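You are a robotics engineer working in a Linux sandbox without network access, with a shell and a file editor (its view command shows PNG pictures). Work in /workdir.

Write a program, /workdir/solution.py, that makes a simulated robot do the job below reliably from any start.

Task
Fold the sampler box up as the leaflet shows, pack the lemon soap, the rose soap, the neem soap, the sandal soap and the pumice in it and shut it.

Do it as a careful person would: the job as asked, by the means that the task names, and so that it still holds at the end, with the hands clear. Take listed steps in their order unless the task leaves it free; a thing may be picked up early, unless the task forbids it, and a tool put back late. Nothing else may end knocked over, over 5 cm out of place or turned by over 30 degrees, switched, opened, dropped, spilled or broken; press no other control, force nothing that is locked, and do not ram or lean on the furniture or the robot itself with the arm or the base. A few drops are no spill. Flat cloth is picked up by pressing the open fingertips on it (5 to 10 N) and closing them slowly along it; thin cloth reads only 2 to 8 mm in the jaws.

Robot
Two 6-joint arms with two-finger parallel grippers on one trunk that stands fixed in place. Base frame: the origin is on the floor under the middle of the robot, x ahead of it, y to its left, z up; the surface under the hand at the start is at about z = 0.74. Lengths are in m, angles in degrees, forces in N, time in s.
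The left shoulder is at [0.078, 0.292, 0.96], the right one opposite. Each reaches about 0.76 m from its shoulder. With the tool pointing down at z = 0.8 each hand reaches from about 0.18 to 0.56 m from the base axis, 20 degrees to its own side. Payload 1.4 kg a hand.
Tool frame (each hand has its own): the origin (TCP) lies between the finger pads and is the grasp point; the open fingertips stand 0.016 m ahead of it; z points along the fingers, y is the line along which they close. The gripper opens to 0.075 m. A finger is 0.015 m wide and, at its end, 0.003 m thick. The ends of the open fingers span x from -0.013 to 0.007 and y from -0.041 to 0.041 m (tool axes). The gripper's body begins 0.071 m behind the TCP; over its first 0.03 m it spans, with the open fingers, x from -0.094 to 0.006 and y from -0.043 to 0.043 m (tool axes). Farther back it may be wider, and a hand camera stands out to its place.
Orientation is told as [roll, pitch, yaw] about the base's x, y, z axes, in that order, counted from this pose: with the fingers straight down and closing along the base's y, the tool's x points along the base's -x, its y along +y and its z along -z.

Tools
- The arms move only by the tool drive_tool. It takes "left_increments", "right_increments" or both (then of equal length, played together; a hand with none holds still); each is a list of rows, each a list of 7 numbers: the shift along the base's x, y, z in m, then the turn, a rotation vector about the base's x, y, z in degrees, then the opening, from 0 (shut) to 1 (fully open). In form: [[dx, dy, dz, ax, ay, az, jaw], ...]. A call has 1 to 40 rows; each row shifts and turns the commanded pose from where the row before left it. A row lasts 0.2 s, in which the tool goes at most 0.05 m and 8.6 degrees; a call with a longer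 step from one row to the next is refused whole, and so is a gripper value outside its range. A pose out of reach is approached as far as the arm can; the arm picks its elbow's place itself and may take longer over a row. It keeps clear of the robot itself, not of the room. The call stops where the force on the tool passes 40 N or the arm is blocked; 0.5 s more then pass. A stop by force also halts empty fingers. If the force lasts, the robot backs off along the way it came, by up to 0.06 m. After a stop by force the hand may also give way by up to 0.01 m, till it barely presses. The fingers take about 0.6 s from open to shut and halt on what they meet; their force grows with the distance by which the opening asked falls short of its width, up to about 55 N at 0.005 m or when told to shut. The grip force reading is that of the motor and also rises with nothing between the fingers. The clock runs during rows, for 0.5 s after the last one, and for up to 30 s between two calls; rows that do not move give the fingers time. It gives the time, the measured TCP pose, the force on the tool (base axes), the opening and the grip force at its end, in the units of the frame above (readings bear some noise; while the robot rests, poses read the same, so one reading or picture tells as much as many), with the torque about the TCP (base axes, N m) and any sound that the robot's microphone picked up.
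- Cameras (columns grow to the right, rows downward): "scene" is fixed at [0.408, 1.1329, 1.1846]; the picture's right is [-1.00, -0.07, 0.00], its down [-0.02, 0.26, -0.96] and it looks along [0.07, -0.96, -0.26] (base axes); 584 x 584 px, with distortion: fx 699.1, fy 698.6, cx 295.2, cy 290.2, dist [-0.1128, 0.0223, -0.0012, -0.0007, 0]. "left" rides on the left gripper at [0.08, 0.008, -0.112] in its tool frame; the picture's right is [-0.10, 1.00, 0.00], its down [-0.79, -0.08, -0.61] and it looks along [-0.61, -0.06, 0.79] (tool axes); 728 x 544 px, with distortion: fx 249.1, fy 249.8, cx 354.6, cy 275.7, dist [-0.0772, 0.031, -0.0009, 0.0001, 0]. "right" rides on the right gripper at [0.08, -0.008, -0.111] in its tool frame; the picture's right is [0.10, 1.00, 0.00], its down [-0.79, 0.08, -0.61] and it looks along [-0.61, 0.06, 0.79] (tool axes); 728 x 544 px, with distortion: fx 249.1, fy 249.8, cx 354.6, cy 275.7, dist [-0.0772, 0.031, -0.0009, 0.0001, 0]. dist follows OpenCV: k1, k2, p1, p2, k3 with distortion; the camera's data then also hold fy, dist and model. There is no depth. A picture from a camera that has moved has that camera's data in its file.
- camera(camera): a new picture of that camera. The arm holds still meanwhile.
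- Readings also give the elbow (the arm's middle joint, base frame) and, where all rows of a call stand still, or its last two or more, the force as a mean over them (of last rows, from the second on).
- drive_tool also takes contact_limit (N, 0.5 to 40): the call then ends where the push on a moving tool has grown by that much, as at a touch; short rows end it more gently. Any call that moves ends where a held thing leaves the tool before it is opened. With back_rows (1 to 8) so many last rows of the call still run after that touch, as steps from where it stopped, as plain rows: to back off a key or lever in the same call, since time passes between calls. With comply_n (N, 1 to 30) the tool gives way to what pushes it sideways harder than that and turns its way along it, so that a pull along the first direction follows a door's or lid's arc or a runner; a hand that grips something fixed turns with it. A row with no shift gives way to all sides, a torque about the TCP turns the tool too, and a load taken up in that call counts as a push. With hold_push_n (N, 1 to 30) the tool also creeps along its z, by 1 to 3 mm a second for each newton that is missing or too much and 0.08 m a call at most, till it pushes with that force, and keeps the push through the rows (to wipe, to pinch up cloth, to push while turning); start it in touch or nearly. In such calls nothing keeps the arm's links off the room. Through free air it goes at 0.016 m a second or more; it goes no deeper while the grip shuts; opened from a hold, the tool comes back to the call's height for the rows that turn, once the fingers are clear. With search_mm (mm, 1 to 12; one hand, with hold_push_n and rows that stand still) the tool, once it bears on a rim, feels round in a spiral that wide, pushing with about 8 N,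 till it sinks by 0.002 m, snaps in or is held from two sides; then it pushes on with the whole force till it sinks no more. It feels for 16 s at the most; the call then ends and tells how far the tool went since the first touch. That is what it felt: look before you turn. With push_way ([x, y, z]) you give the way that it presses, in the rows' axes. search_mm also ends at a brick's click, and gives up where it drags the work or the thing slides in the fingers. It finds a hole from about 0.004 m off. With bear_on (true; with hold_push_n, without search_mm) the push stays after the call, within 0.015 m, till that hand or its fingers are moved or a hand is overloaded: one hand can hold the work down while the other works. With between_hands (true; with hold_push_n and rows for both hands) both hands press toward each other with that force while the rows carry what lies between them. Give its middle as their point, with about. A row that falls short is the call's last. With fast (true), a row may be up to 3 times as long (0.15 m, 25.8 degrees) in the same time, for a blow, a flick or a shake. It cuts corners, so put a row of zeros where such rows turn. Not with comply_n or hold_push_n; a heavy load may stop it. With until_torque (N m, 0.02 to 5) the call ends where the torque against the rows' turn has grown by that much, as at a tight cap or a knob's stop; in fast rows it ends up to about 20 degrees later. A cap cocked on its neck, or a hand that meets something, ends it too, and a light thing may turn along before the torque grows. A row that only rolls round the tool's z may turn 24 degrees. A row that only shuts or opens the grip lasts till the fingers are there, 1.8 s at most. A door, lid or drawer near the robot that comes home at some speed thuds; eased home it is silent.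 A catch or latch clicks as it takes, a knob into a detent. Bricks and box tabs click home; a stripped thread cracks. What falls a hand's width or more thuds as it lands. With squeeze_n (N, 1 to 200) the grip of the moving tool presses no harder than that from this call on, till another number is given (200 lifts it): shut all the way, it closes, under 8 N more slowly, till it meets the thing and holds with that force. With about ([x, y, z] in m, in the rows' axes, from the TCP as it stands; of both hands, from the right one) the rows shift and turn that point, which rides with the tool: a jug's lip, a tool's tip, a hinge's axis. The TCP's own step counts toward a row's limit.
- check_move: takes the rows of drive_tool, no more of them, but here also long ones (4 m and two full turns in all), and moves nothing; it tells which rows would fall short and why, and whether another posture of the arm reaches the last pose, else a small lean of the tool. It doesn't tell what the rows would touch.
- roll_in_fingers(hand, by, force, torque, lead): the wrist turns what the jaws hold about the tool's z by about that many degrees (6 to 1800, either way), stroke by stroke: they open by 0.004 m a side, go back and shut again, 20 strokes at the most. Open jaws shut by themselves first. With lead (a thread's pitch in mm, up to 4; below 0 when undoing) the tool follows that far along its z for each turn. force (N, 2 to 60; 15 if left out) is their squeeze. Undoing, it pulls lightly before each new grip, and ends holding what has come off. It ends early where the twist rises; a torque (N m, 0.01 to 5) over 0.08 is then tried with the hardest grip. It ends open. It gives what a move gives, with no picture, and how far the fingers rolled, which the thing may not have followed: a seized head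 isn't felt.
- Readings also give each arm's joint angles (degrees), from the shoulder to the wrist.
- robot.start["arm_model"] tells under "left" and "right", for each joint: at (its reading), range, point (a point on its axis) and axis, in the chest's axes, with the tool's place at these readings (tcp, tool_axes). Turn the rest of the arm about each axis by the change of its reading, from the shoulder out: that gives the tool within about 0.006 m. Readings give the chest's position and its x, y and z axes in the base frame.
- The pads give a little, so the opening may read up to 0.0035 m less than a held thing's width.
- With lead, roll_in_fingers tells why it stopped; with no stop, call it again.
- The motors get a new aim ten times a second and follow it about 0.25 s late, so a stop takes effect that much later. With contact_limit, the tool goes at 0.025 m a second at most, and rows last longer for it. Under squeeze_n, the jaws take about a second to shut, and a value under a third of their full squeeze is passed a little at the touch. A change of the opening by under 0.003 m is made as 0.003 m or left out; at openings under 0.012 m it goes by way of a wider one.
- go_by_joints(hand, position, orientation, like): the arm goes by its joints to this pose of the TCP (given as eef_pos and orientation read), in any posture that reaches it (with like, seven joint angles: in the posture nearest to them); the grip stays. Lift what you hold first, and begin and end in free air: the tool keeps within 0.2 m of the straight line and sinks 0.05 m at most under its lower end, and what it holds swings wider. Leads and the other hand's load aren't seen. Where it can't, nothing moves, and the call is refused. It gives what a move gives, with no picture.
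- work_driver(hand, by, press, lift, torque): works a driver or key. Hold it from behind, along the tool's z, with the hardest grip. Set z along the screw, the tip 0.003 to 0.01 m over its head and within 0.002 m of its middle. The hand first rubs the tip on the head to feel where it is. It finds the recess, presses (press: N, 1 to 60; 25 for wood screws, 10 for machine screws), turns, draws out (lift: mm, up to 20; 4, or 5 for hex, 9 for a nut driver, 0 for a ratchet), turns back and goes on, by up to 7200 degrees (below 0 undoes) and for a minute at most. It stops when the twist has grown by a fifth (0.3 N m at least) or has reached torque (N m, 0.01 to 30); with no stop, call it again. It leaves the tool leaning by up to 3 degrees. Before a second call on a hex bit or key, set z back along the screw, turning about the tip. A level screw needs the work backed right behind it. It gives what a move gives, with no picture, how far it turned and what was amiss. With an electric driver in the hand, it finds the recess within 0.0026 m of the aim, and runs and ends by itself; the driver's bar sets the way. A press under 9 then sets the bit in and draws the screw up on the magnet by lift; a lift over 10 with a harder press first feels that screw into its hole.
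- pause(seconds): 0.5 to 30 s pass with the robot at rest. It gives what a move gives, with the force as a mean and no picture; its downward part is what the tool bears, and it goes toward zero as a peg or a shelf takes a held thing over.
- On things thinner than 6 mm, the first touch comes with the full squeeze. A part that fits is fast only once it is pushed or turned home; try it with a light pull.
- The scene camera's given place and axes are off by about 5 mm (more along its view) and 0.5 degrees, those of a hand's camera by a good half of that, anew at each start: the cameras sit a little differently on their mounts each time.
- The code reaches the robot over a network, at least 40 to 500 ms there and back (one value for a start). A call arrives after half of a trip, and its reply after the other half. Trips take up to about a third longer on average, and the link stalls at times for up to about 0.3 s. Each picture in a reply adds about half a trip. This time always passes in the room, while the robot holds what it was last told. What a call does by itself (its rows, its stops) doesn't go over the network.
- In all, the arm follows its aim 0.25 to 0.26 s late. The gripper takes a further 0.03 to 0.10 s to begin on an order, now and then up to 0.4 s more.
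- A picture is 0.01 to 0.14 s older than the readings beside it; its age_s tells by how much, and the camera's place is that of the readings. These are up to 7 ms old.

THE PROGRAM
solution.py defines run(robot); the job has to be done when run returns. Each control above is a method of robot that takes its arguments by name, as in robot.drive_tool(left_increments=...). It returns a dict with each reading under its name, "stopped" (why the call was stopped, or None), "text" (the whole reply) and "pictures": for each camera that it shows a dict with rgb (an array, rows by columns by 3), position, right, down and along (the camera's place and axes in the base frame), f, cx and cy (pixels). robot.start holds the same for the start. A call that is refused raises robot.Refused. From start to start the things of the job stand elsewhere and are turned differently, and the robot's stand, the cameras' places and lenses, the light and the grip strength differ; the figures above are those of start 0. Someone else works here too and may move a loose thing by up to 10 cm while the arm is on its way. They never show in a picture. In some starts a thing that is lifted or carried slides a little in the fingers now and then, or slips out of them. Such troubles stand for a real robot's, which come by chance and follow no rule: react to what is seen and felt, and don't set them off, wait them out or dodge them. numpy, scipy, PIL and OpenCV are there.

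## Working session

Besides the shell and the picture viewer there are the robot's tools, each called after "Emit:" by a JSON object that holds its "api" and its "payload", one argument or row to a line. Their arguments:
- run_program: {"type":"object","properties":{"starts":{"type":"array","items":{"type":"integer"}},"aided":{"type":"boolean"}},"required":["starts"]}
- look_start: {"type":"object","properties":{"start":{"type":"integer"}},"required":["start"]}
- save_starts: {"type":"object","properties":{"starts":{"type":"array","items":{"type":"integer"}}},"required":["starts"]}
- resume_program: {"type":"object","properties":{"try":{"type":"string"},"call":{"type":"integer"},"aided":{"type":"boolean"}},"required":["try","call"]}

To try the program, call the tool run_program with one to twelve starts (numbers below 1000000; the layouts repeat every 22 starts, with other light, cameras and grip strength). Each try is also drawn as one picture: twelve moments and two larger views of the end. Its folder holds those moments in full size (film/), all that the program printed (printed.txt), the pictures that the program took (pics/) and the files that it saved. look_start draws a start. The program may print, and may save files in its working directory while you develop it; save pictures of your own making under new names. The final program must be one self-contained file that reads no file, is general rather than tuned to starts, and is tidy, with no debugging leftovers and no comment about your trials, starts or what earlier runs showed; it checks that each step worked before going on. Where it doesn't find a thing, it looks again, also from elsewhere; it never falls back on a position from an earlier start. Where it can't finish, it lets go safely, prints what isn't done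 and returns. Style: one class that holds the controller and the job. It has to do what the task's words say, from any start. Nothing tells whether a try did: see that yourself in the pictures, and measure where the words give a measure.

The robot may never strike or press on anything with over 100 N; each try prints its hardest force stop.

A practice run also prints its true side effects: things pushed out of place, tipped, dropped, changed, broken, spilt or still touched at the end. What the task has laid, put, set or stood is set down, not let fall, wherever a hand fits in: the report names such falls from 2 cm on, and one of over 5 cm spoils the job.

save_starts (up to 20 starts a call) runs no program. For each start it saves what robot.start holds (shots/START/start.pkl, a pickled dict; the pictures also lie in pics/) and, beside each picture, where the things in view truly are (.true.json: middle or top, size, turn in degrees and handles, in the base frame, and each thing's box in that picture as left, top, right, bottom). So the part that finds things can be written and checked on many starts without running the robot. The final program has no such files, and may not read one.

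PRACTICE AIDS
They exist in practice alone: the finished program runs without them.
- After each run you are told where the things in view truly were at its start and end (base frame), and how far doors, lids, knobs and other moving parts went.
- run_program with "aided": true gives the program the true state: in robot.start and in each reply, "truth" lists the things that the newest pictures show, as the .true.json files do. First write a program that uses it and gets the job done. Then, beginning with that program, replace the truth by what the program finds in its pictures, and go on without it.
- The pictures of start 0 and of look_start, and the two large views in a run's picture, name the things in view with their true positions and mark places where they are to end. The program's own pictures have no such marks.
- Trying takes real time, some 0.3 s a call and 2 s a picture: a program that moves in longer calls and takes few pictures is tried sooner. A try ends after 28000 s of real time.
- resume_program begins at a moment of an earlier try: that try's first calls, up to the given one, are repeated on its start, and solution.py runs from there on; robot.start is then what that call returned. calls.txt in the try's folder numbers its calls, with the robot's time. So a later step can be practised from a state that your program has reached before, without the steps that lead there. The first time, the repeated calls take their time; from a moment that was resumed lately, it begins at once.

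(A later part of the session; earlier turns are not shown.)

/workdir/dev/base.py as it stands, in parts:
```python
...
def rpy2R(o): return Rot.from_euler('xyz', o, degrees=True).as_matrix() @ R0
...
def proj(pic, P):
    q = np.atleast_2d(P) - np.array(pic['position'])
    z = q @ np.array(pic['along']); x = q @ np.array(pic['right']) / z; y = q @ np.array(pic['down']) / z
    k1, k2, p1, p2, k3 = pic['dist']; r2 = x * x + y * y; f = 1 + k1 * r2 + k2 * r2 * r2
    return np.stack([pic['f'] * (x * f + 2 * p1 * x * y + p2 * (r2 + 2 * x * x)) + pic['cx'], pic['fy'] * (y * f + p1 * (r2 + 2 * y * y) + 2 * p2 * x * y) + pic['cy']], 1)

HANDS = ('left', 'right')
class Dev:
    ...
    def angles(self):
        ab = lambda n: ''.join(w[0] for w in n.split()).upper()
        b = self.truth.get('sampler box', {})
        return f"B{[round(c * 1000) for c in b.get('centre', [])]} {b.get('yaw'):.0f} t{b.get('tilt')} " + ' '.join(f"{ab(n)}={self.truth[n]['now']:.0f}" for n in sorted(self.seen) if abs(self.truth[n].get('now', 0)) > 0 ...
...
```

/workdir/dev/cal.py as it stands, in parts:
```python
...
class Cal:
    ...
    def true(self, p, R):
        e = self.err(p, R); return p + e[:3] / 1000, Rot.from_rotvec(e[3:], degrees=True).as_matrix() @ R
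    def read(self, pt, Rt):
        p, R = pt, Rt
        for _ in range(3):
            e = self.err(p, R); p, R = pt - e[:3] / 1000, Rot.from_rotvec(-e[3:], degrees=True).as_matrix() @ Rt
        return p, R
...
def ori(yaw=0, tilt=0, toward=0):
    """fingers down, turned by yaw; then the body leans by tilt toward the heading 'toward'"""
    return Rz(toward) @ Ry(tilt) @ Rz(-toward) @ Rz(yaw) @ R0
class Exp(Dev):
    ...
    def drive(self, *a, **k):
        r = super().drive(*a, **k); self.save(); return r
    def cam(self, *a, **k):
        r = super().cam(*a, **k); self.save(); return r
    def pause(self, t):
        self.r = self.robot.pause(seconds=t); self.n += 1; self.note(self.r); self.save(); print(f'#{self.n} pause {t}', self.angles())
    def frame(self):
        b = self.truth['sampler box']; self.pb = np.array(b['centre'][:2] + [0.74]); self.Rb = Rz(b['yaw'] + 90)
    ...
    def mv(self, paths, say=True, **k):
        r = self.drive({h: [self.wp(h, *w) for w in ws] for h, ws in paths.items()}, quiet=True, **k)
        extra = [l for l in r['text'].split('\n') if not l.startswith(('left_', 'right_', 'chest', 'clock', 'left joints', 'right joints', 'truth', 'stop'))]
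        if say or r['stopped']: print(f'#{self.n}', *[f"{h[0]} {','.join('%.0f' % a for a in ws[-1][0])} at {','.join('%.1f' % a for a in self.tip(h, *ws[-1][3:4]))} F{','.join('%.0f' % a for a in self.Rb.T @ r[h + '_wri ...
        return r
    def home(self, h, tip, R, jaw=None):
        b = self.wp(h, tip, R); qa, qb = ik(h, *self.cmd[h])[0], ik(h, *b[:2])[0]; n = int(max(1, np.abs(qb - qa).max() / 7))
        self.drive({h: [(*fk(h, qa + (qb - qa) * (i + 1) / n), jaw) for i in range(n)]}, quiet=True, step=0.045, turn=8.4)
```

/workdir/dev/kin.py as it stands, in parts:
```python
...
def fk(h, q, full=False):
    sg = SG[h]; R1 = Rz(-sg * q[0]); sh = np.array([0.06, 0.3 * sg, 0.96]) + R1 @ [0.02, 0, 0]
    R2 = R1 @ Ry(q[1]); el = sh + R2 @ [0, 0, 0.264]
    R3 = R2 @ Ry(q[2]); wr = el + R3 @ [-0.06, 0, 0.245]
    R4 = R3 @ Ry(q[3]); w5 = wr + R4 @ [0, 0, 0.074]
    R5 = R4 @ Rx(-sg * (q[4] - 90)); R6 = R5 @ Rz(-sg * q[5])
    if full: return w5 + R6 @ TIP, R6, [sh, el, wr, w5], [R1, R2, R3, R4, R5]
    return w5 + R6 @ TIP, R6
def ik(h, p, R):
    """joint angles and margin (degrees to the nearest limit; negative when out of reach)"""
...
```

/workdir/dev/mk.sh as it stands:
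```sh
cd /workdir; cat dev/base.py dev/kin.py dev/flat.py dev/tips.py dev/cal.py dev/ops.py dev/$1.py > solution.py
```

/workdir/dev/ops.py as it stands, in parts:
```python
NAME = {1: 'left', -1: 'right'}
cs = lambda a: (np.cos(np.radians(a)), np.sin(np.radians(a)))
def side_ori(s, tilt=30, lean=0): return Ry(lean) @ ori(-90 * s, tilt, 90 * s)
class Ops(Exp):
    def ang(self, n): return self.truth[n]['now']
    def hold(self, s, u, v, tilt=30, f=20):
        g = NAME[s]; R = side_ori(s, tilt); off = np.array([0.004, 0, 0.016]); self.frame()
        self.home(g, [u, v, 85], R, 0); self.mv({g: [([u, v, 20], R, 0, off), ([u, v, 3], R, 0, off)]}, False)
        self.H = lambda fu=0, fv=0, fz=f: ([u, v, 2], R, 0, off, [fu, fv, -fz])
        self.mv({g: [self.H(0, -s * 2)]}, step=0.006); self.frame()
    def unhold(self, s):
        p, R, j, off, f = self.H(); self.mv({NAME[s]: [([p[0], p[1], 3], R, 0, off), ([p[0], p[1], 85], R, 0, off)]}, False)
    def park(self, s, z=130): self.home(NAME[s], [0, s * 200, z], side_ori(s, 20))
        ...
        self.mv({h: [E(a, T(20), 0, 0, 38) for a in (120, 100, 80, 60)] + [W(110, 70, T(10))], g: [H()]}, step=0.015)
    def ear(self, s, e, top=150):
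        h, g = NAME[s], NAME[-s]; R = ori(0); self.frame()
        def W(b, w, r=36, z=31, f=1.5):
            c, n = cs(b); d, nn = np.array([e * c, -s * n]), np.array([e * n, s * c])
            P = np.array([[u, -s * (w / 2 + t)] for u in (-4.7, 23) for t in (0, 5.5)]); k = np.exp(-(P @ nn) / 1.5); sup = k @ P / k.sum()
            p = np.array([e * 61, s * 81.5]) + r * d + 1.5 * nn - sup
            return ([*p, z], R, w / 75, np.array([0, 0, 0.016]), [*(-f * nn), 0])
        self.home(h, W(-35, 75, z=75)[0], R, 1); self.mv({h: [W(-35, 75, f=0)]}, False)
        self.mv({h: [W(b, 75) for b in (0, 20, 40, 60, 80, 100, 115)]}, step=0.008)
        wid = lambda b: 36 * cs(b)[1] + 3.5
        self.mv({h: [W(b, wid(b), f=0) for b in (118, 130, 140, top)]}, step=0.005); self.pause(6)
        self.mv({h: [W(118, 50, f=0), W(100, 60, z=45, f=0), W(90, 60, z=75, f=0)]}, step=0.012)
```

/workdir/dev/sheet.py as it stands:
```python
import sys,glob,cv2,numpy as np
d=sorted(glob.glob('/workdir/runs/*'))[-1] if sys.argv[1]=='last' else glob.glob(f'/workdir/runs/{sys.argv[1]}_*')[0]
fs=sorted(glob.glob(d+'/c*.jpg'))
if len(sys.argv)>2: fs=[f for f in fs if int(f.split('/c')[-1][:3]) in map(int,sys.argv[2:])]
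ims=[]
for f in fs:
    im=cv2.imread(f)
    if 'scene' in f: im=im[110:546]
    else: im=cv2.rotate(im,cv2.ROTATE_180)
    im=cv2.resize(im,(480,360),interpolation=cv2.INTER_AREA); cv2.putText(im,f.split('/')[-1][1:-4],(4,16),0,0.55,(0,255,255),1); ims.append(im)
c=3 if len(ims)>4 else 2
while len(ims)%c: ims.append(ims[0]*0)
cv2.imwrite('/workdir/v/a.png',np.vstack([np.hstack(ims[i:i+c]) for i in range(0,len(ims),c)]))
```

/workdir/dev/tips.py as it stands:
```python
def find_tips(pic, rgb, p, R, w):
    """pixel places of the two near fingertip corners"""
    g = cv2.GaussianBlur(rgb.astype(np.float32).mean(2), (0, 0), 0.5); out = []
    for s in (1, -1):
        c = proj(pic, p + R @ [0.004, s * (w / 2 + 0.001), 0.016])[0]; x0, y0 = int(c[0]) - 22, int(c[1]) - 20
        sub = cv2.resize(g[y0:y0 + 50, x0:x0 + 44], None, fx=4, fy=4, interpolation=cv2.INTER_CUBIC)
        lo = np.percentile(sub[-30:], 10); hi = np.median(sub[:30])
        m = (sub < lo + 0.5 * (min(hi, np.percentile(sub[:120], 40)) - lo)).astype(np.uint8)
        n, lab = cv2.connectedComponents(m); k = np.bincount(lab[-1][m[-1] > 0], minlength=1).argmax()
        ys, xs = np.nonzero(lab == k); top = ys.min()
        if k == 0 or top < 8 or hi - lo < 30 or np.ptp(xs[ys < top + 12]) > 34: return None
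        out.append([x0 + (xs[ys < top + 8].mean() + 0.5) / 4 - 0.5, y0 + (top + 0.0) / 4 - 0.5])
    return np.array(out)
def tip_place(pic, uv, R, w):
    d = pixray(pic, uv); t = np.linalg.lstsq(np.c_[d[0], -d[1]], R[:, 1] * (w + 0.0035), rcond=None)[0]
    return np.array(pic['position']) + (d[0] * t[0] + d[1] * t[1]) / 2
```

View /workdir/v/a.png

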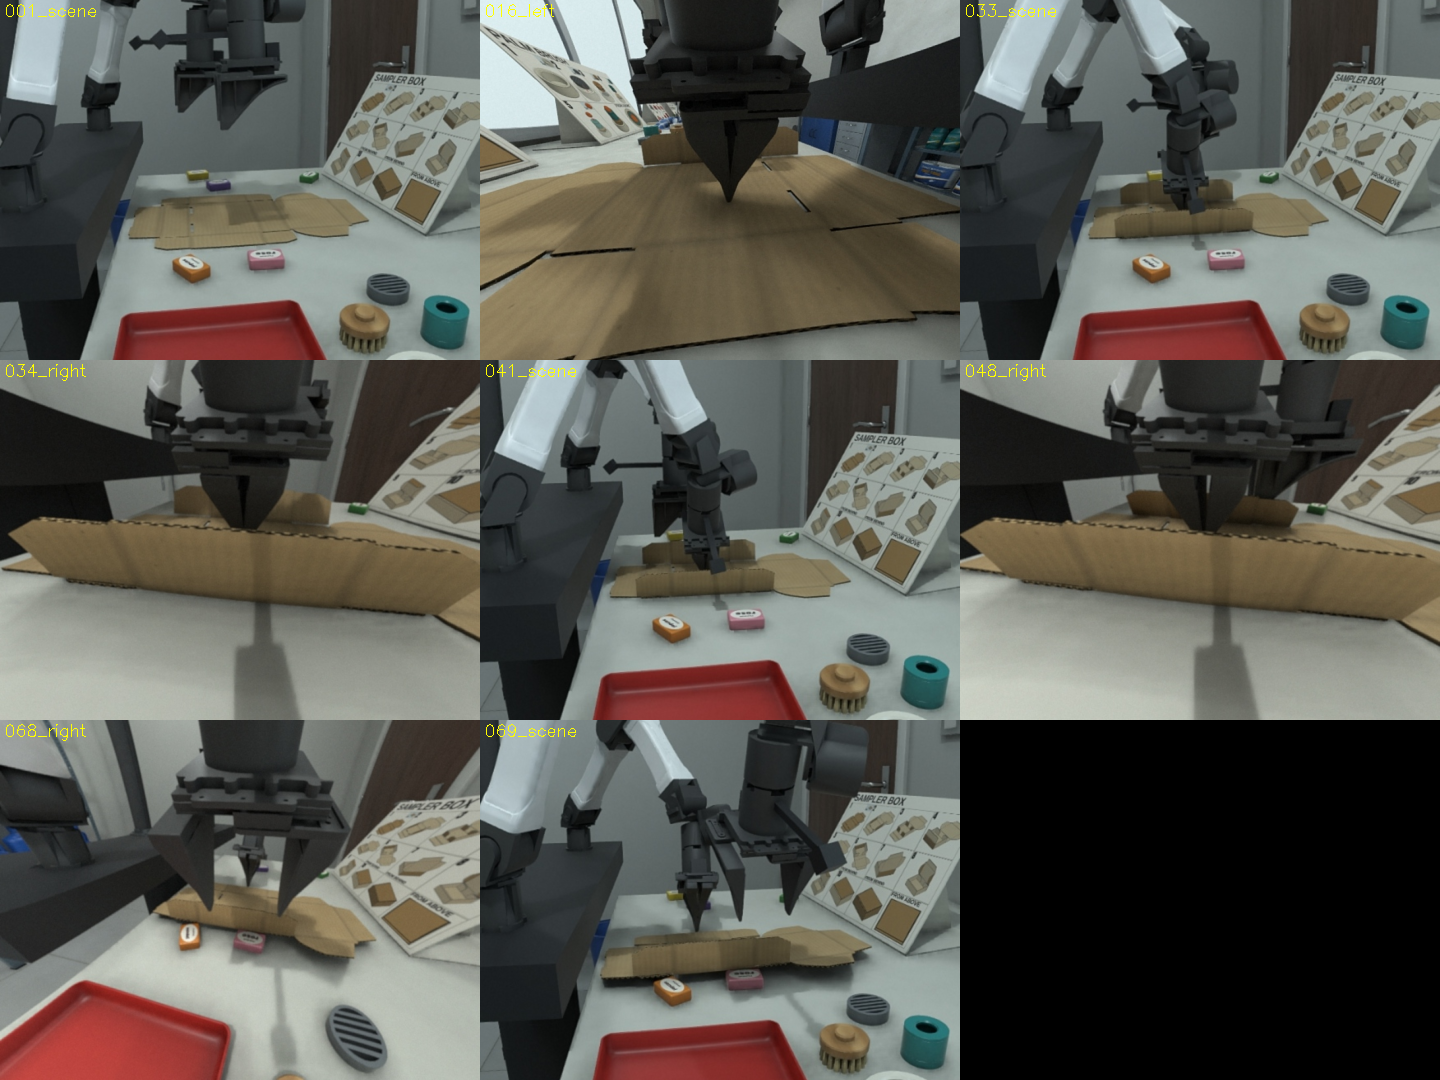

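```bash
cd /workdir; cat > dev/geo.py <<'EOF'
def ring(c, a, r, lo, hi, n=10):
    a = np.array(a, float); u = np.cross(a, [0.3, 0.5, 0.81]); u /= np.linalg.norm(u); v = np.cross(a, u); t = np.arange(n) * 2 * np.pi / n
    return np.vstack([np.array(c) + a * s + r * (np.cos(t)[:, None] * u + np.sin(t)[:, None] * v) for s in (lo, hi)])
def cuboid(x, y, z): return np.array([[a, b, c] for a in x for b in y for c in z], float)
FINGER = [(16, -8, 4, 2.5), (-8, -28, 5, 6.5), (-28, -46, 6, 15), (-40, -58, 6, 20), (-56, -94, 6, 24)]
def gripper_parts(w):
    P = {}
    for s in (1, -1):
        for i in range(4): P[f'finger{s}_{i}'] = np.array([[x, s * (w / 2 + y), z] for z, a, b, t in FINGER[i:i + 2] for x in (a, b) for y in (0, t)], float)
        P[f'base{s}'] = cuboid((-94, 6), (s * w / 2, s * (w / 2 + 24)), (-56, -72))
    P['body'] = cuboid((-96, 8), (-43, 43), (-62, -92)); P['motor'] = ring((-44, 0, 0), (0, 0, 1), 30, -92, -195)
    P['boom'] = np.vstack([cuboid((-15,), (-10, 10), (-112, -124)), cuboid((75,), (-10, 10), (-112, -124))]); P['cam'] = cuboid((72, 100), (-20, 20), (-104, -132))
    return P
def arm_parts(h, p, R, w):
    q = ik(h, p, R)[0]; _, _, (sh, el, wr, w5), (R1, R2, R3, R4, R5) = fk(h, q, True)
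    P = {k: p + v @ R.T / 1000 for k, v in gripper_parts(w).items()}
    P['j5'] = w5 + ring((0, 0, 0), (1, 0, 0), 31, -35, 80) @ R4.T / 1000
    P['link4'] = wr + cuboid((-35, 35), (-35, 35), (-30, 60)) @ R4.T / 1000
    P['fore'] = el + cuboid((-88, -32), (-30, 30), (30, 245)) @ R3.T / 1000
    return P
def draw_parts(im, pic, P, col=(0, 255, 255), k=1):
    for v in P.values():
        if ((v - pic['position']) @ pic['along']).min() < 0.01: continue
        cv2.polylines(im, [(cv2.convexHull((proj(pic, v) * k).astype(np.float32)) * 16).astype(np.int32)], True, col, 1, cv2.LINE_AA, 4)
EOF
cat > dev/env.py <<'EOF'
import sys, glob
for f in ('base','kin','flat','tips','cal','geo'): exec(open(f'/workdir/dev/{f}.py').read())
def rundir(n): return sorted(glob.glob('/workdir/runs/*'))[-1] if n == 'last' else glob.glob(f'/workdir/runs/{int(n):03d}_*')[0]
def cal20():
    C = {h: Cal(h) for h in HANDS}
    for h, d in pickle.load(open('/workdir/runs/008_start20/cal.pkl', 'rb')).items(): C[h].__dict__ = d
    return C
EOF
cat > /tmp/a.py <<'EOF'
exec(open('/workdir/dev/env.py').read())
d=rundir(20); L=pickle.load(open(d+'/log.pkl','rb')); C=cal20(); out=[]
for l in L:
    if l['n'] not in (41,69): continue
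    im=cv2.imread(f"{d}/c{l['n']:03d}_{l['cam']}.jpg"); im=cv2.resize(np.clip(im*1.8,0,255).astype(np.uint8),None,fx=2,fy=2,interpolation=cv2.INTER_CUBIC)
    for h,c in zip(HANDS,[(0,255,0),(0,255,255)]):
        r=l['read']; p,R=C[h].true(np.array(r[h+'_eef_pos']),rpy2R(r[h+'_orientation']))
        if (l['n']==41)==(h=='left') or l['n']==41: draw_parts(im,l['pic'],arm_parts(h,p,R,r[h+'_gripper_width']*1000),c,2)
        elif h=='right': draw_parts(im,l['pic'],arm_parts(h,p,R,r[h+'_gripper_width']*1000),c,2)
    out.append(im[60:860,200:900])
cv2.imwrite('/workdir/v/a.png',np.hstack(out))
EOF
python3 /tmp/a.py
```

```text
(no output)
```

View /workdir/v/a.png

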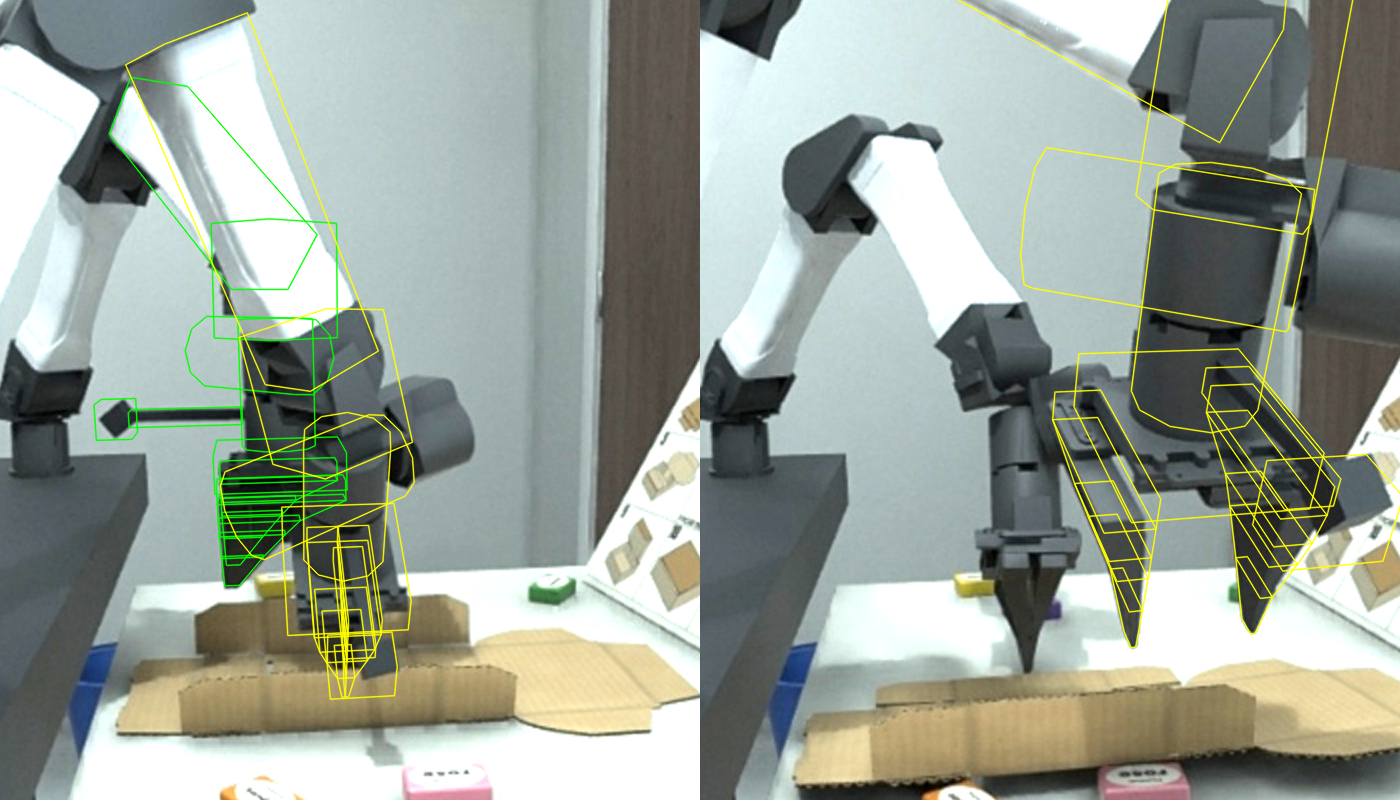

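```bash
cd /workdir; sed -i "s/ring((0, 0, 0), (1, 0, 0), 31, -35, 80)/ring((0, 0, 0), (1, 0, 0), 31, -100, 30)/; s/cuboid((72, 100), (-20, 20), (-104, -132))/cuboid((72, 102), (-18, 18), (-103, -133))/" dev/geo.py
cat >> dev/geo.py <<'EOF'
def gap(A, B):
    from scipy.optimize import nnls
    c = A.mean(0); M = np.zeros((5, len(A) + len(B))); M[:3] = np.c_[(A - c).T, -(B - c).T]; M[3, :len(A)] = 100; M[4, len(A):] = 100
    x, _ = nnls(M, np.array([0, 0, 0, 100, 100.]), maxiter=2000); return np.linalg.norm(M[:3] @ x)
def gaps(P, Q, lim=0.03):
    out = []
    for a, A in P.items():
        for b, B in Q.items():
            if (A.min(0) - B.max(0)).max() > lim or (B.min(0) - A.max(0)).max() > lim: continue
            g = gap(A, B)
            if g < lim: out.append((round(g * 1000, 1), a, b))
    return sorted(out)
EOF
cat > /tmp/a.py <<'EOF'
exec(open('/workdir/dev/env.py').read())
st=pickle.load(open(rundir(20)+'/states.pkl','rb')); C=cal20()
for n in (13,30,38,40,42,44,45,46,47):
    cmd,jaw,truth,r=pickle.loads(st[n])
    P=[arm_parts(h,*C[h].true(np.array(r[h+'_eef_pos']),rpy2R(r[h+'_orientation'])),r[h+'_gripper_width']*1000) for h in HANDS]
    print(n,gaps(*P,0.06)[:3],r['right_wrist_force'],r['right_gripper_width'],r['left_gripper_width'])
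print(r['text'][-900:])
EOF
python3 /tmp/a.py
```

```text
13 [(np.float64(33.5), 'base-1', 'body'), (np.float64(33.5), 'base1', 'body'), (np.float64(33.5), 'finger-1_3', 'body')] [-0.5, -3.0, 3.1] 0.0 0.0
30 [(np.float64(22.4), 'body', 'base-1'), (np.float64(22.4), 'body', 'base1'), (np.float64(22.4), 'body', 'finger-1_3')] [-0.7, -3.2, 18.3] 0.0 0.0
38 [(np.float64(9.3), 'j5', 'j5'), (np.float64(16.6), 'body', 'base-1'), (np.float64(16.6), 'body', 'finger-1_3')] [0.9, -0.9, 16.3] 0.0 0.0216
40 [(np.float64(11.5), 'finger-1_2', 'body'), (np.float64(12.1), 'finger-1_3', 'body'), (np.float64(13.6), 'finger-1_1', 'body')] [-0.7, -0.9, 17.1] 0.0 0.0603
42 [] [-1.1, -1.0, 17.8] 0.0 0.0746
44 [(np.float64(27.6), 'base-1', 'body'), (np.float64(35.8), 'finger-1_3', 'body'), (np.float64(36.4), 'body', 'body')] [-2.3, -1.6, 23.8] 0.0 0.0739
45 [(np.float64(15.2), 'body', 'body'), (np.float64(24.8), 'base-1', 'body'), (np.float64(26.0), 'body', 'base-1')] [-1.5, -2.4, 20.5] 0.0 0.0207
46 [(np.float64(15.6), 'body', 'body'), (np.float64(25.2), 'base-1', 'body'), (np.float64(26.0), 'body', 'base-1')] [0.0, -2.6, 19.6] 0.0 0.0207
47 [(np.float64(19.7), 'base-1', 'body'), (np.float64(23.5), 'body', 'body'), (np.float64(29.5), 'base-1', 'base-1')] [-0.8, -1.3, 2.2] 0.0 0.0546
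ion: [2.2, -5.8, -6.9]
left_wrist_force: [2.2, 0.3, 2.2]
left_ft_torque: [-0.03, 0.02, 0.03]
left_gripper_width: 0.0546
left_grip_force: 0.0
left_joint angles: [39.8, 57.5, 0.0, 62.5, 56.3, 95.0, 32.9]
left_elbow: [0.246, 0.1453, 1.1018]
right_eef_pos: [0.3513, -0.1184, 0.7552]
right_orientation: [2.0, -28.0, 90.1]
right_wrist_force: [-0.8, -1.3, 2.2]
right_ft_torque: [0.04, 0.0, 0.02]
right_gripper_width: 0.0
right_grip_force: 0.4
right_joint angles: [25.6, 30.2, 0.0, 123.4, 15.4, 64.0, -62.4]
right_elbow: [0.198, -0.2339, 1.188]
left joints allow a turn about the tool's z of: [50.0, -80.0]
chest position: [0.0001, -0.0002, 0.96]
chest axes: [[1.0, 0.0, 0.0], [0.0, 1.0, 0.0], [0.0, 0.0, 1.0]]
stops so far: 1, the hardest at 40 N
stopped in row 3 (right hand): the force on the tool passed its limit at 40 N (the readings are from after the stop); the commanded pose is now the measured one
```

```bash
cd /workdir
python3 - <<'EOF'
s=open('dev/ops.py').read()
s=s[:s.index("    def ear(self")]
s=s.replace("class Ops(Exp):","""def finger_pts(side, w):
    zs = np.arange(16, -57, -2.); Z = [f[0] for f in FINGER][::-1]; a, b, t = [np.interp(zs, Z, [f[i] for f in FINGER][::-1]) for i in (1, 2, 3)]
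    return np.vstack([np.c_[x, side * (w / 2 + y), zs - 16] for x in (a, b) for y in (0 * t, t)])
TIP0 = np.array([0, 0, 0.016])
class Ops(Exp):""")
s+='''    def ear(self, s, e, top=150):
        h, g = NAME[s], NAME[-s]; self.frame(); near = e < 0
        def W(b, w, z, r, tilt=0, twist=0, f=1.5, lean=0):
            c, n = cs(b); d, nn = np.array([e * c, -s * n, 0]), np.array([e * n, s * c, 0]); R = ori(s * twist * near, tilt, 90 * s)
            P = finger_pts(-s, w) @ R.T; z0 = z - P[0, 2]; P = P[P[:, 2] + z0 < 50]
            k = np.exp(-(P @ nn - (P @ nn).min()) / 1.0); sup = k @ P / k.sum()
            p = np.array([e * 61, s * (81.5 + lean), 0]) + r * d + 1.5 * nn - sup
            return ([p[0], p[1], z0], R, w / 75, TIP0, list(-f * nn))
        a = W(-25, 0, 14, 45, 25, 50, 0, 3)
        self.home(h, [a[0][0], a[0][1] + s * 10, 70], a[1], 0); self.mv({h: [a]}, False)
        self.mv({h: [W(0, 0, 14, 45, 25, 50, 1, 3), W(15, 0, 14, 45, 25, 50, 2, 2), W(30, 0, 14, 45, 25, 50, 2, 1), W(45, 0, 20, 42, 20, 50)]}, step=0.006)
        self.mv({h: [W(60, 20, 30, 37, 10, 35), W(75, 50, 33, 36, 0, 15), W(90, 60, 33, 36), W(105, 60, 33, 36), W(115, 55, 33, 36)]}, step=0.008)
        wid = lambda b: 36 * cs(b)[1] + 3.5
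        self.mv({h: [W(b, wid(b), 33, 36, f=0) for b in (118, 130, 140, top)]}, step=0.005); self.pause(6)
        self.mv({h: [W(118, 45, 33, 36, f=0), W(100, 55, 45, 36, f=0)]}, False, step=0.012); p, R = self.cmd[h]; self.drive({h: [(p + [0, 0, 0.035], R, None)]}, quiet=True); print(self.angles())
'''
open('dev/ops.py','w').write(s)
EOF
echo 'cd /workdir; cat dev/base.py dev/kin.py dev/flat.py dev/tips.py dev/cal.py dev/geo.py dev/ops.py dev/$1.py > solution.py' > dev/mk.sh
cat > dev/e10.py <<'EOF'
def run(robot):
    D = Ops(robot, (20, 34))
    D.H = lambda: ([0, -25, 2], side_ori(-1), 0, np.array([0.004, 0, 0.016]), None)
    D.unhold(-1); D.hold(-1, 0, -45, f=14)
    D.ear(1, -1); D.cam('scene')
    if D.ang('left front ear') < 45: return
    D.ear(1, 1); D.cam('right'); D.park(1); D.unhold(-1); D.park(-1)
    D.hold(1, 0, 45, f=14); D.ear(-1, -1); D.ear(-1, 1); D.park(-1); D.cam('right'); D.cam('scene')
EOF
sh dev/mk.sh e10
```

```text
(no output)
```

Emit:
{"api": "resume_program", "payload": {
  "try": "020_start20",
  "call": 34,
  "aided": true
}}

```text
start 20: the program ran to its end; ended at 189 s after 47 calls; force stops 0; side effects: sampler is still touched; picture: runs/021_start20/film.png
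truly, at the start (base frame, m): sampler box middle [0.349, -0.086, 0.741], turned -91.0 degrees; lemon soap middle [0.315, 0.197, 0.749], turned 10.0 degrees; sampler box inside top [0.35, -0.086, 0.743], turned -91.0 degrees; rose soap middle [0.394, -0.285, 0.749], turned 177.0 degrees; neem soap middle [0.589, 0.128, 0.749], turned 51.0 degrees; sandal soap middle [0.283, -0.295, 0.749], turned -59.0 degrees; pumice middle [0.36, 0.101, 0.749], turned -167.0 degrees; sampler box right side middle [0.347, -0.192, 0.741], turned to -0.0 degrees (shut 90.0, open 0.0); sampler box left front ear middle [0.26, 0.022, 0.741], turned to -0.0 degrees (shut 90.0, open 0.0); sampler box left side middle [0.35, 0.021, 0.741], turned to -0.0 degrees (shut 90.0, open 0.0); sampler box right front ear middle [0.257, -0.19, 0.741], turned to -0.0 degrees (shut 90.0, open 0.0); sampler box right back ear middle [0.436, -0.193, 0.741], turned to 0.0 degrees (shut 90.0, open 0.0); sampler box front wall middle [0.259, -0.084, 0.741], turned to -0.0 degrees (shut 90.0, open 0.0); sampler box back wall middle [0.438, -0.087, 0.741], turned to -0.0 degrees (shut 90.0, open 0.0); sampler box wall top middle [0.232, -0.084, 0.741], turned to -0.0 degrees (shut 90.0, open 0.0); sampler box inner wall middle [0.204, -0.083, 0.741], turned to 0.0 degrees (shut 90.0, open 0.0)
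truly, at the end (base frame, m): sampler box middle [0.351, -0.083, 0.741], turned -92.0 degrees; lemon soap middle [0.315, 0.197, 0.749], turned 10.0 degrees; sampler box inside top [0.353, -0.083, 0.743], turned -92.0 degrees; rose soap middle [0.394, -0.285, 0.749], turned 177.0 degrees; neem soap middle [0.589, 0.128, 0.749], turned 51.0 degrees; sandal soap middle [0.283, -0.295, 0.749], turned -59.0 degrees; pumice middle [0.36, 0.101, 0.749], turned -167.0 degrees; sampler box left side middle [0.355, 0.006, 0.765], turned to 72.9 degrees (shut 90.0, open 0.0); sampler box left back ear middle [0.417, -0.023, 0.773], turned to 85.1 degrees (shut 90.0, open 0.0); sampler box left front ear middle [0.284, -0.018, 0.773], turned to 73.9 degrees (shut 90.0, open 0.0); sampler box front wall middle [0.262, -0.079, 0.742], turned to 0.0 degrees (shut 90.0, open 0.0); sampler box back wall middle [0.44, -0.087, 0.741], turned to 0.0 degrees (shut 90.0, open 0.0); sampler box wall top middle [0.234, -0.078, 0.742], turned to 0.5 degrees (shut 90.0, open 0.0); sampler box right front ear middle [0.283, -0.14, 0.773], turned to 81.2 degrees (shut 90.0, open 0.0); sampler box right back ear middle [0.413, -0.147, 0.772], turned to 82.8 degrees (shut 90.0, open 0.0); sampler box right side middle [0.347, -0.171, 0.765], turned to 75.0 degrees (shut 90.0, open 0.0)
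truly, parts that move: sampler box right side turns from 90 (shut) to 0 (open) degrees: -0 at the start, -0 to 134 on the way, 75 at the end; sampler box left front ear turns from 90 (shut) to 0 (open) degrees: -0 at the start, -0 to 127 on the way, 73.9 at the end; sampler box left side turns from 90 (shut) to 0 (open) degrees: -0 at the start, -0 to 129.7 on the way, 72.9 at the end; sampler box right front ear turns from 90 (shut) to 0 (open) degrees: -0 at the start, -0 to 138.8 on the way, 81.2 at the end; sampler box right back ear turns from 90 (shut) to 0 (open) degrees: 0 at the start, 0 to 143.7 on the way, 82.8 at the end; sampler box front wall turns from 90 (shut) to 0 (open) degrees: -0 at the start, -0 to -0 on the way, 0 at the end; sampler box back wall turns from 90 (shut) to 0 (open) degrees: -0 at the start, -0 to -0 on the way, 0 at the end; sampler box wall top turns from 90 (shut) to 0 (open) degrees: -0 at the start, -0 to 0.5 on the way, 0.5 at the end
```

```bash
cd /workdir; cat $(ls -d runs/* | tail -1)/log.txt; python3 dev/sheet.py last
```

```text
#38 r 0,-45,2 at -1.4,-46.1,2.4 F1,-2,15   B[349, -85, 741] -91 t0 LS=76 RS=79
#41 l -96,51,22 at -96.0,51.2,22.2 F-1,2,0   B[349, -85, 741] -91 t0 LFE=46 LS=84 RS=79
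#42 l -68,76,33 at -70.6,73.6,34.9 F-3,-0,2   B[350, -86, 741] -91 t0 LFE=100 LS=92 RS=79
#43 l -51,73,33 at -61.7,72.5,35.3 F-2,1,3   B[351, -85, 741] -92 t0 LFE=127 LS=92 RS=79
#44 pause 6 B[351, -85, 741] -92 t0 LFE=127 LS=92 RS=79
B[351, -85, 741] -92 t0 LFE=74 LS=76 RS=79
#50 l 96,54,20 at 94.8,53.3,19.1 F-2,1,0   B[351, -85, 741] -92 t0 LBE=51 LS=78 RS=79
#51 l 52,76,33 at 47.6,78.3,32.2 F2,-2,0   B[351, -85, 741] -92 t0 LBE=117 LFE=74 LS=71 RS=79
#52 l 35,73,33 at 39.7,72.5,31.3 F3,-2,-1   B[351, -85, 741] -92 t0 LBE=145 LFE=74 LS=87 RS=79
#53 pause 6 B[351, -85, 741] -92 t0 LBE=145 LFE=74 LS=87 RS=79
B[351, -85, 741] -92 t0 LBE=85 LFE=74 LS=73 RS=79
#62 l 0,45,2 at -2.4,46.0,-0.3 F-0,1,15   B[351, -85, 741] -91 t0 LBE=85 LFE=74 LS=73 RS=79
#65 r -96,-51,22 at -96.1,-51.5,22.9 F-0,-1,-1   B[351, -85, 741] -92 t0 LBE=85 LFE=74 LS=73 RFE=46 RS=85
#66 r -68,-76,33 at -76.0,-78.7,36.1 F-3,-0,3   B[351, -83, 741] -92 t0 LBE=85 LFE=74 LS=73 RFE=92 RS=92
#67 r -51,-73,33 at -57.7,-73.9,36.3 F-2,-0,1   B[351, -83, 741] -92 t0 LBE=85 LFE=74 LS=73 RFE=138 RS=91
#68 pause 6 B[351, -83, 741] -92 t0 LBE=85 LFE=74 LS=73 RFE=139 RS=91
B[351, -83, 741] -92 t0 LBE=85 LFE=74 LS=73 RFE=81 RS=78
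#73 r 96,-54,20 at 94.2,-51.5,21.0 F4,-0,-1   B[351, -83, 741] -92 t0 LBE=85 LFE=74 LS=73 RBE=54 RS=79
#74 r 52,-76,33 at 49.1,-77.6,33.5 F3,-0,0   B[351, -83, 741] -92 t0 LBE=85 LFE=74 LS=73 RBE=115 RFE=81 RS=73
#75 r 35,-73,33 at 41.3,-74.3,32.7 F2,0,0   B[351, -83, 741] -92 t0 LBE=85 LFE=74 LS=73 RBE=144 RFE=81 RS=88
#76 pause 6 B[351, -83, 741] -92 t0 LBE=85 LFE=74 LS=73 RBE=144 RFE=81 RS=88
B[351, -83, 741] -92 t0 LBE=85 LFE=74 LS=73 RBE=83 RFE=81 RS=75
```

```bash
cd /workdir
tail -1 runs/021_start20/calls.txt
cat > dev/e11.py <<'EOF'
def run(robot):
    D = Ops(robot, (21, 81)); off = np.array([0.004, 0, 0.016]); L = side_ori(1)
    D.mv({'left': [([0, 45, 2], L, 0, off, [4, 0, -10]), ([50, 45, 2], L, 0, off, [4, 0, -10])]}, step=0.008); D.frame()
    D.H = lambda: ([0, 45, 2], L, 0, off, None); D.unhold(1); D.hold(1, 25, 38, 35); H = D.H
    h, g = 'right', 'left'; off = np.array([0.002, -0.0025, 0.016]); N = 8; v = -10
    T = lambda lean, tilt=10: side_ori(-1, tilt, lean)
    print(T(0) @ off)
    W = lambda d, z, R, fi=0, fz=0: ([-d, v, z], R, 0, off, [fi, 0, fz])
    def E(a, R, fi, fz, r=101.5, dz=0):
        c, n = cs(a); return W(64.5 + r * c + 1.5 * n, 1.5 + r * n - 1.5 * c + dz, R, fi, fz)
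    D.home(h, [-174, v, 90], T(0), 0); D.mv({h: [W(173, 20, T(0)), W(173, 5, T(0))]}); D.mv({h: [W(171, -1, T(0))]}, step=0.004)
    D.mv({h: [W(166, 0, T(0), 3, -2), W(166, 0, T(0), N, -3)], g: [H(), H(-N * 0.7)]}, step=0.004)
    for a in (5, 10, 15, 20, 25, 30):
        D.mv({h: [E(a, T(a * 0.9), N, 1.5)]}, step=0.003)
    D.mv({h: [W(175, 45, T(10))], g: [H()]}, step=0.01); D.cam('scene')
EOF
sh dev/mk.sh e11
```

```text
81 189.2 s camera
```

Emit:
{"api": "resume_program", "payload": {
  "try": "021_start20",
  "call": 81,
  "aided": true
}}

```text
start 20: the program ran to its end; ended at 213 s after 17 calls; force stops 0; side effects: sampler is still touched; picture: runs/022_start20/film.png
truly, at the start (base frame, m): sampler box middle [0.349, -0.086, 0.741], turned -91.0 degrees; lemon soap middle [0.315, 0.197, 0.749], turned 10.0 degrees; sampler box inside top [0.35, -0.086, 0.743], turned -91.0 degrees; rose soap middle [0.394, -0.285, 0.749], turned 177.0 degrees; neem soap middle [0.589, 0.128, 0.749], turned 51.0 degrees; sandal soap middle [0.283, -0.295, 0.749], turned -59.0 degrees; pumice middle [0.36, 0.101, 0.749], turned -167.0 degrees; sampler box right side middle [0.347, -0.192, 0.741], turned to -0.0 degrees (shut 90.0, open 0.0); sampler box left front ear middle [0.26, 0.022, 0.741], turned to -0.0 degrees (shut 90.0, open 0.0); sampler box left side middle [0.35, 0.021, 0.741], turned to -0.0 degrees (shut 90.0, open 0.0); sampler box right front ear middle [0.257, -0.19, 0.741], turned to -0.0 degrees (shut 90.0, open 0.0); sampler box right back ear middle [0.436, -0.193, 0.741], turned to 0.0 degrees (shut 90.0, open 0.0); sampler box front wall middle [0.259, -0.084, 0.741], turned to -0.0 degrees (shut 90.0, open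 0.0); sampler box back wall middle [0.438, -0.087, 0.741], turned to -0.0 degrees (shut 90.0, open 0.0); sampler box wall top middle [0.232, -0.084, 0.741], turned to -0.0 degrees (shut 90.0, open 0.0); sampler box inner wall middle [0.204, -0.083, 0.741], turned to 0.0 degrees (shut 90.0, open 0.0)
truly, at the end (base frame, m): sampler box middle [0.383, -0.085, 0.741], turned -94.0 degrees; lemon soap middle [0.315, 0.197, 0.749], turned 10.0 degrees; sampler box inside top [0.385, -0.085, 0.743], turned -94.0 degrees; rose soap middle [0.394, -0.285, 0.749], turned 177.0 degrees; neem soap middle [0.589, 0.128, 0.749], turned 51.0 degrees; sandal soap middle [0.283, -0.295, 0.749], turned -59.0 degrees; pumice middle [0.36, 0.101, 0.749], turned -167.0 degrees; sampler box left back ear middle [0.451, -0.026, 0.773], turned to 84.9 degrees (shut 90.0, open 0.0); sampler box left side middle [0.389, 0.004, 0.765], turned to 72.9 degrees (shut 90.0, open 0.0); sampler box inner wall middle [0.239, -0.076, 0.742], turned to 0.6 degrees (shut 90.0, open 0.0); sampler box wall top middle [0.266, -0.077, 0.742], turned to 0.4 degrees (shut 90.0, open 0.0); sampler box back wall middle [0.472, -0.09, 0.741], turned to 0.0 degrees (shut 90.0, open 0.0); sampler box left front ear middle [0.318, -0.018, 0.773], turned to 73.7 degrees (shut 90.0, open 0.0); sampler box front wall middle [0.294, -0.079, 0.742], turned to 0.0 degrees (shut 90.0, open 0.0); sampler box right back ear middle [0.444, -0.15, 0.772], turned to 82.6 degrees (shut 90.0, open 0.0); sampler box right front ear middle [0.314, -0.14, 0.773], turned to 81.0 degrees (shut 90.0, open 0.0)
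truly, parts that move: sampler box right side turns from 90 (shut) to 0 (open) degrees: -0 at the start, -0 to 91.9 on the way, 75 at the end; sampler box left front ear turns from 90 (shut) to 0 (open) degrees: -0 at the start, -0 to 127 on the way, 73.7 at the end; sampler box left side turns from 90 (shut) to 0 (open) degrees: -0 at the start, -0 to 92.4 on the way, 72.9 at the end; sampler box right front ear turns from 90 (shut) to 0 (open) degrees: -0 at the start, -0 to 138.8 on the way, 81 at the end; sampler box right back ear turns from 90 (shut) to 0 (open) degrees: 0 at the start, 0 to 143.7 on the way, 82.6 at the end; sampler box front wall turns from 90 (shut) to 0 (open) degrees: -0 at the start, -0 to 7.7 on the way, 0 at the end; sampler box back wall turns from 90 (shut) to 0 (open) degrees: -0 at the start, -0 to -0 on the way, 0 at the end; sampler box wall top turns from 90 (shut) to 0 (open) degrees: -0 at the start, -0 to 6.4 on the way, 0.4 at the end
```

```bash
cd /workdir; cat $(ls -d runs/* | tail -1)/log.txt; python3 dev/sheet.py last
```

```text
#82 l 50,45,2 at 36.4,48.6,-0.3 F-6,0,10   B[383, -84, 741] -94 t0 LBE=85 LFE=74 LS=73 RBE=83 RFE=81 RS=75
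#86 l 25,38,2 at 20.0,40.8,-2.2 F0,2,22   B[383, -84, 741] -94 t0 LBE=85 LFE=74 LS=73 RBE=83 RFE=81 RS=75
[ 0.0025  0.0008 -0.0161]
#88 r -173,-10,5 at -174.0,-9.9,5.1 F0,-0,1   B[383, -84, 741] -94 t0 LBE=85 LFE=74 LS=73 RBE=83 RFE=81
#89 r -171,-10,-1 at -172.4,-10.2,0.3 F-1,0,4   B[383, -84, 741] -94 t0 LBE=85 LFE=74 LS=73 RBE=83 RFE=81
#90 r -166,-10,0 at -163.3,-9.1,1.8 F-5,-1,-0 l 25,38,2 at 15.6,41.1,-3.8 F3,2,19   B[383, -84, 741] -94 t0 LBE=85 LFE=74 LS=73 RBE=83 RFE=81
#91 r -166,-10,9 at -162.7,-9.4,11.0 F-6,-0,-0   B[383, -84, 741] -94 t0 FW=3 IW=3 LBE=85 LFE=74 LS=73 RBE=83 RFE=81 WT=3
#92 r -165,-10,18 at -161.0,-9.4,19.8 F-6,-1,2   B[383, -85, 741] -94 t0 FW=6 IW=5 LBE=85 LFE=74 LS=73 RBE=83 RFE=81 WT=6
#93 r -163,-10,26 at -159.9,-9.7,23.7 F-5,-1,-0   B[383, -85, 741] -94 t0 FW=8 IW=6 LBE=85 LFE=74 LS=73 RBE=83 RFE=81 WT=6
#94 r -160,-10,35 at -159.9,-9.7,23.7 F-5,0,1   B[383, -85, 741] -94 t0 FW=8 IW=6 LBE=85 LFE=74 LS=73 RBE=83 RFE=81 WT=6
#95 r -157,-10,43 at -159.9,-9.7,23.7 F-5,0,0   B[383, -85, 741] -94 t0 FW=8 IW=6 LBE=85 LFE=74 LS=73 RBE=83 RFE=81 WT=6
#96 r -153,-10,51 at -159.9,-9.8,23.7 F-6,-0,-0   B[383, -85, 741] -94 t0 FW=8 IW=6 LBE=85 LFE=74 LS=73 RBE=83 RFE=81 WT=6
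#97 r -175,-10,45 at -174.0,-7.4,22.0 F-0,0,0 l 25,38,2 at 19.2,41.2,-2.8 F-0,1,20  right hand out of reach, approached as far as the arm can: row 5 (row 5: the arm would meet the robot's body; short by 0.009 m and 2.0 degrees) B[383, -85, 741] -94 t0 IW=1 LBE=85 LFE=74 LS=73 RBE=83 RFE=81
```

```bash
cd /workdir; cat > dev/gaps.py <<'EOF'
exec(open('/workdir/dev/env.py').read())
st=pickle.load(open(rundir(sys.argv[1])+'/states.pkl','rb')); C=cal20()
for n in map(int,sys.argv[2:]):
    cmd,jaw,truth,r=pickle.loads(st[n])
    P=[arm_parts(h,np.array(r[h+'_eef_pos']),rpy2R(r[h+'_orientation']),r[h+'_gripper_width']*1000) for h in HANDS]
    Q=[arm_parts(h,*cmd[h],r[h+'_gripper_width']*1000) for h in HANDS]
    f=lambda G:[(float(g),a,b) for g,a,b in G[:3]]
    print(n,'read',f(gaps(*P,0.08)),'cmd',f(gaps(*Q,0.08)),[np.round(ik(h,*cmd[h])[0]).tolist() for h in HANDS],r['stopped'],[l for l in r['text'].split('\n') if not l.startswith(('left_','right_','chest','clock'))])
EOF
python3 dev/gaps.py last 92 93 94 96 97
```

```text
92 read [(20.0, 'link4', 'j5'), (25.2, 'fore', 'j5'), (28.6, 'j5', 'j5')] cmd [(12.3, 'link4', 'j5'), (19.5, 'fore', 'j5'), (23.4, 'j5', 'j5')] [[40.0, 48.0, 95.0, 21.0, 62.0, -51.0], [50.0, 24.0, 126.0, 27.0, 82.0, -40.0]] None ["right joints allow a turn about the tool's z of: [10.0, -30.0]"]
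93 read [(16.0, 'link4', 'j5'), (21.1, 'fore', 'j5'), (24.8, 'j5', 'j5')] cmd [(2.7, 'link4', 'j5'), (7.9, 'fore', 'j5'), (14.3, 'j5', 'j5')] [[40.0, 48.0, 95.0, 21.0, 62.0, -51.0], [47.0, 26.0, 121.0, 33.0, 78.0, -42.0]] None ["right joints allow a turn about the tool's z of: [0.0, -50.0]"]
94 read [(16.0, 'link4', 'j5'), (21.1, 'fore', 'j5'), (24.8, 'j5', 'j5')] cmd [(0.0, 'fore', 'j5'), (0.0, 'link4', 'j5'), (4.4, 'motor', 'j5')] [[40.0, 48.0, 95.0, 21.0, 62.0, -51.0], [45.0, 28.0, 117.0, 40.0, 74.0, -45.0]] None ["right joints allow a turn about the tool's z of: [0.0, -50.0]"]
96 read [(16.1, 'link4', 'j5'), (21.1, 'fore', 'j5'), (24.8, 'j5', 'j5')] cmd [(0.0, 'body', 'body'), (0.0, 'j5', 'j5'), (0.0, 'link4', 'j5')] [[40.0, 48.0, 95.0, 21.0, 62.0, -51.0], [41.0, 33.0, 106.0, 53.0, 68.0, -50.0]] None ["right joints allow a turn about the tool's z of: [0.0, -50.0]"]
97 read [(52.3, 'link4', 'j5'), (59.5, 'fore', 'j5'), (79.6, 'j5', 'j5')] cmd [(52.3, 'link4', 'j5'), (59.5, 'fore', 'j5'), (79.6, 'j5', 'j5')] [[40.0, 46.0, 95.0, 13.0, 61.0, -52.0], [59.0, 18.0, 135.0, 20.0, 89.0, -30.0]] None ["right hand out of reach, approached as far as the arm can: row 5 (row 5: the arm would meet the robot's body; short by 0.009 m and 2.0 degrees)", "left joints allow a turn about the tool's z of: [60.0, -170.0]", "right joints allow a turn about the tool's z of: [160.0, 0.0]"]
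```

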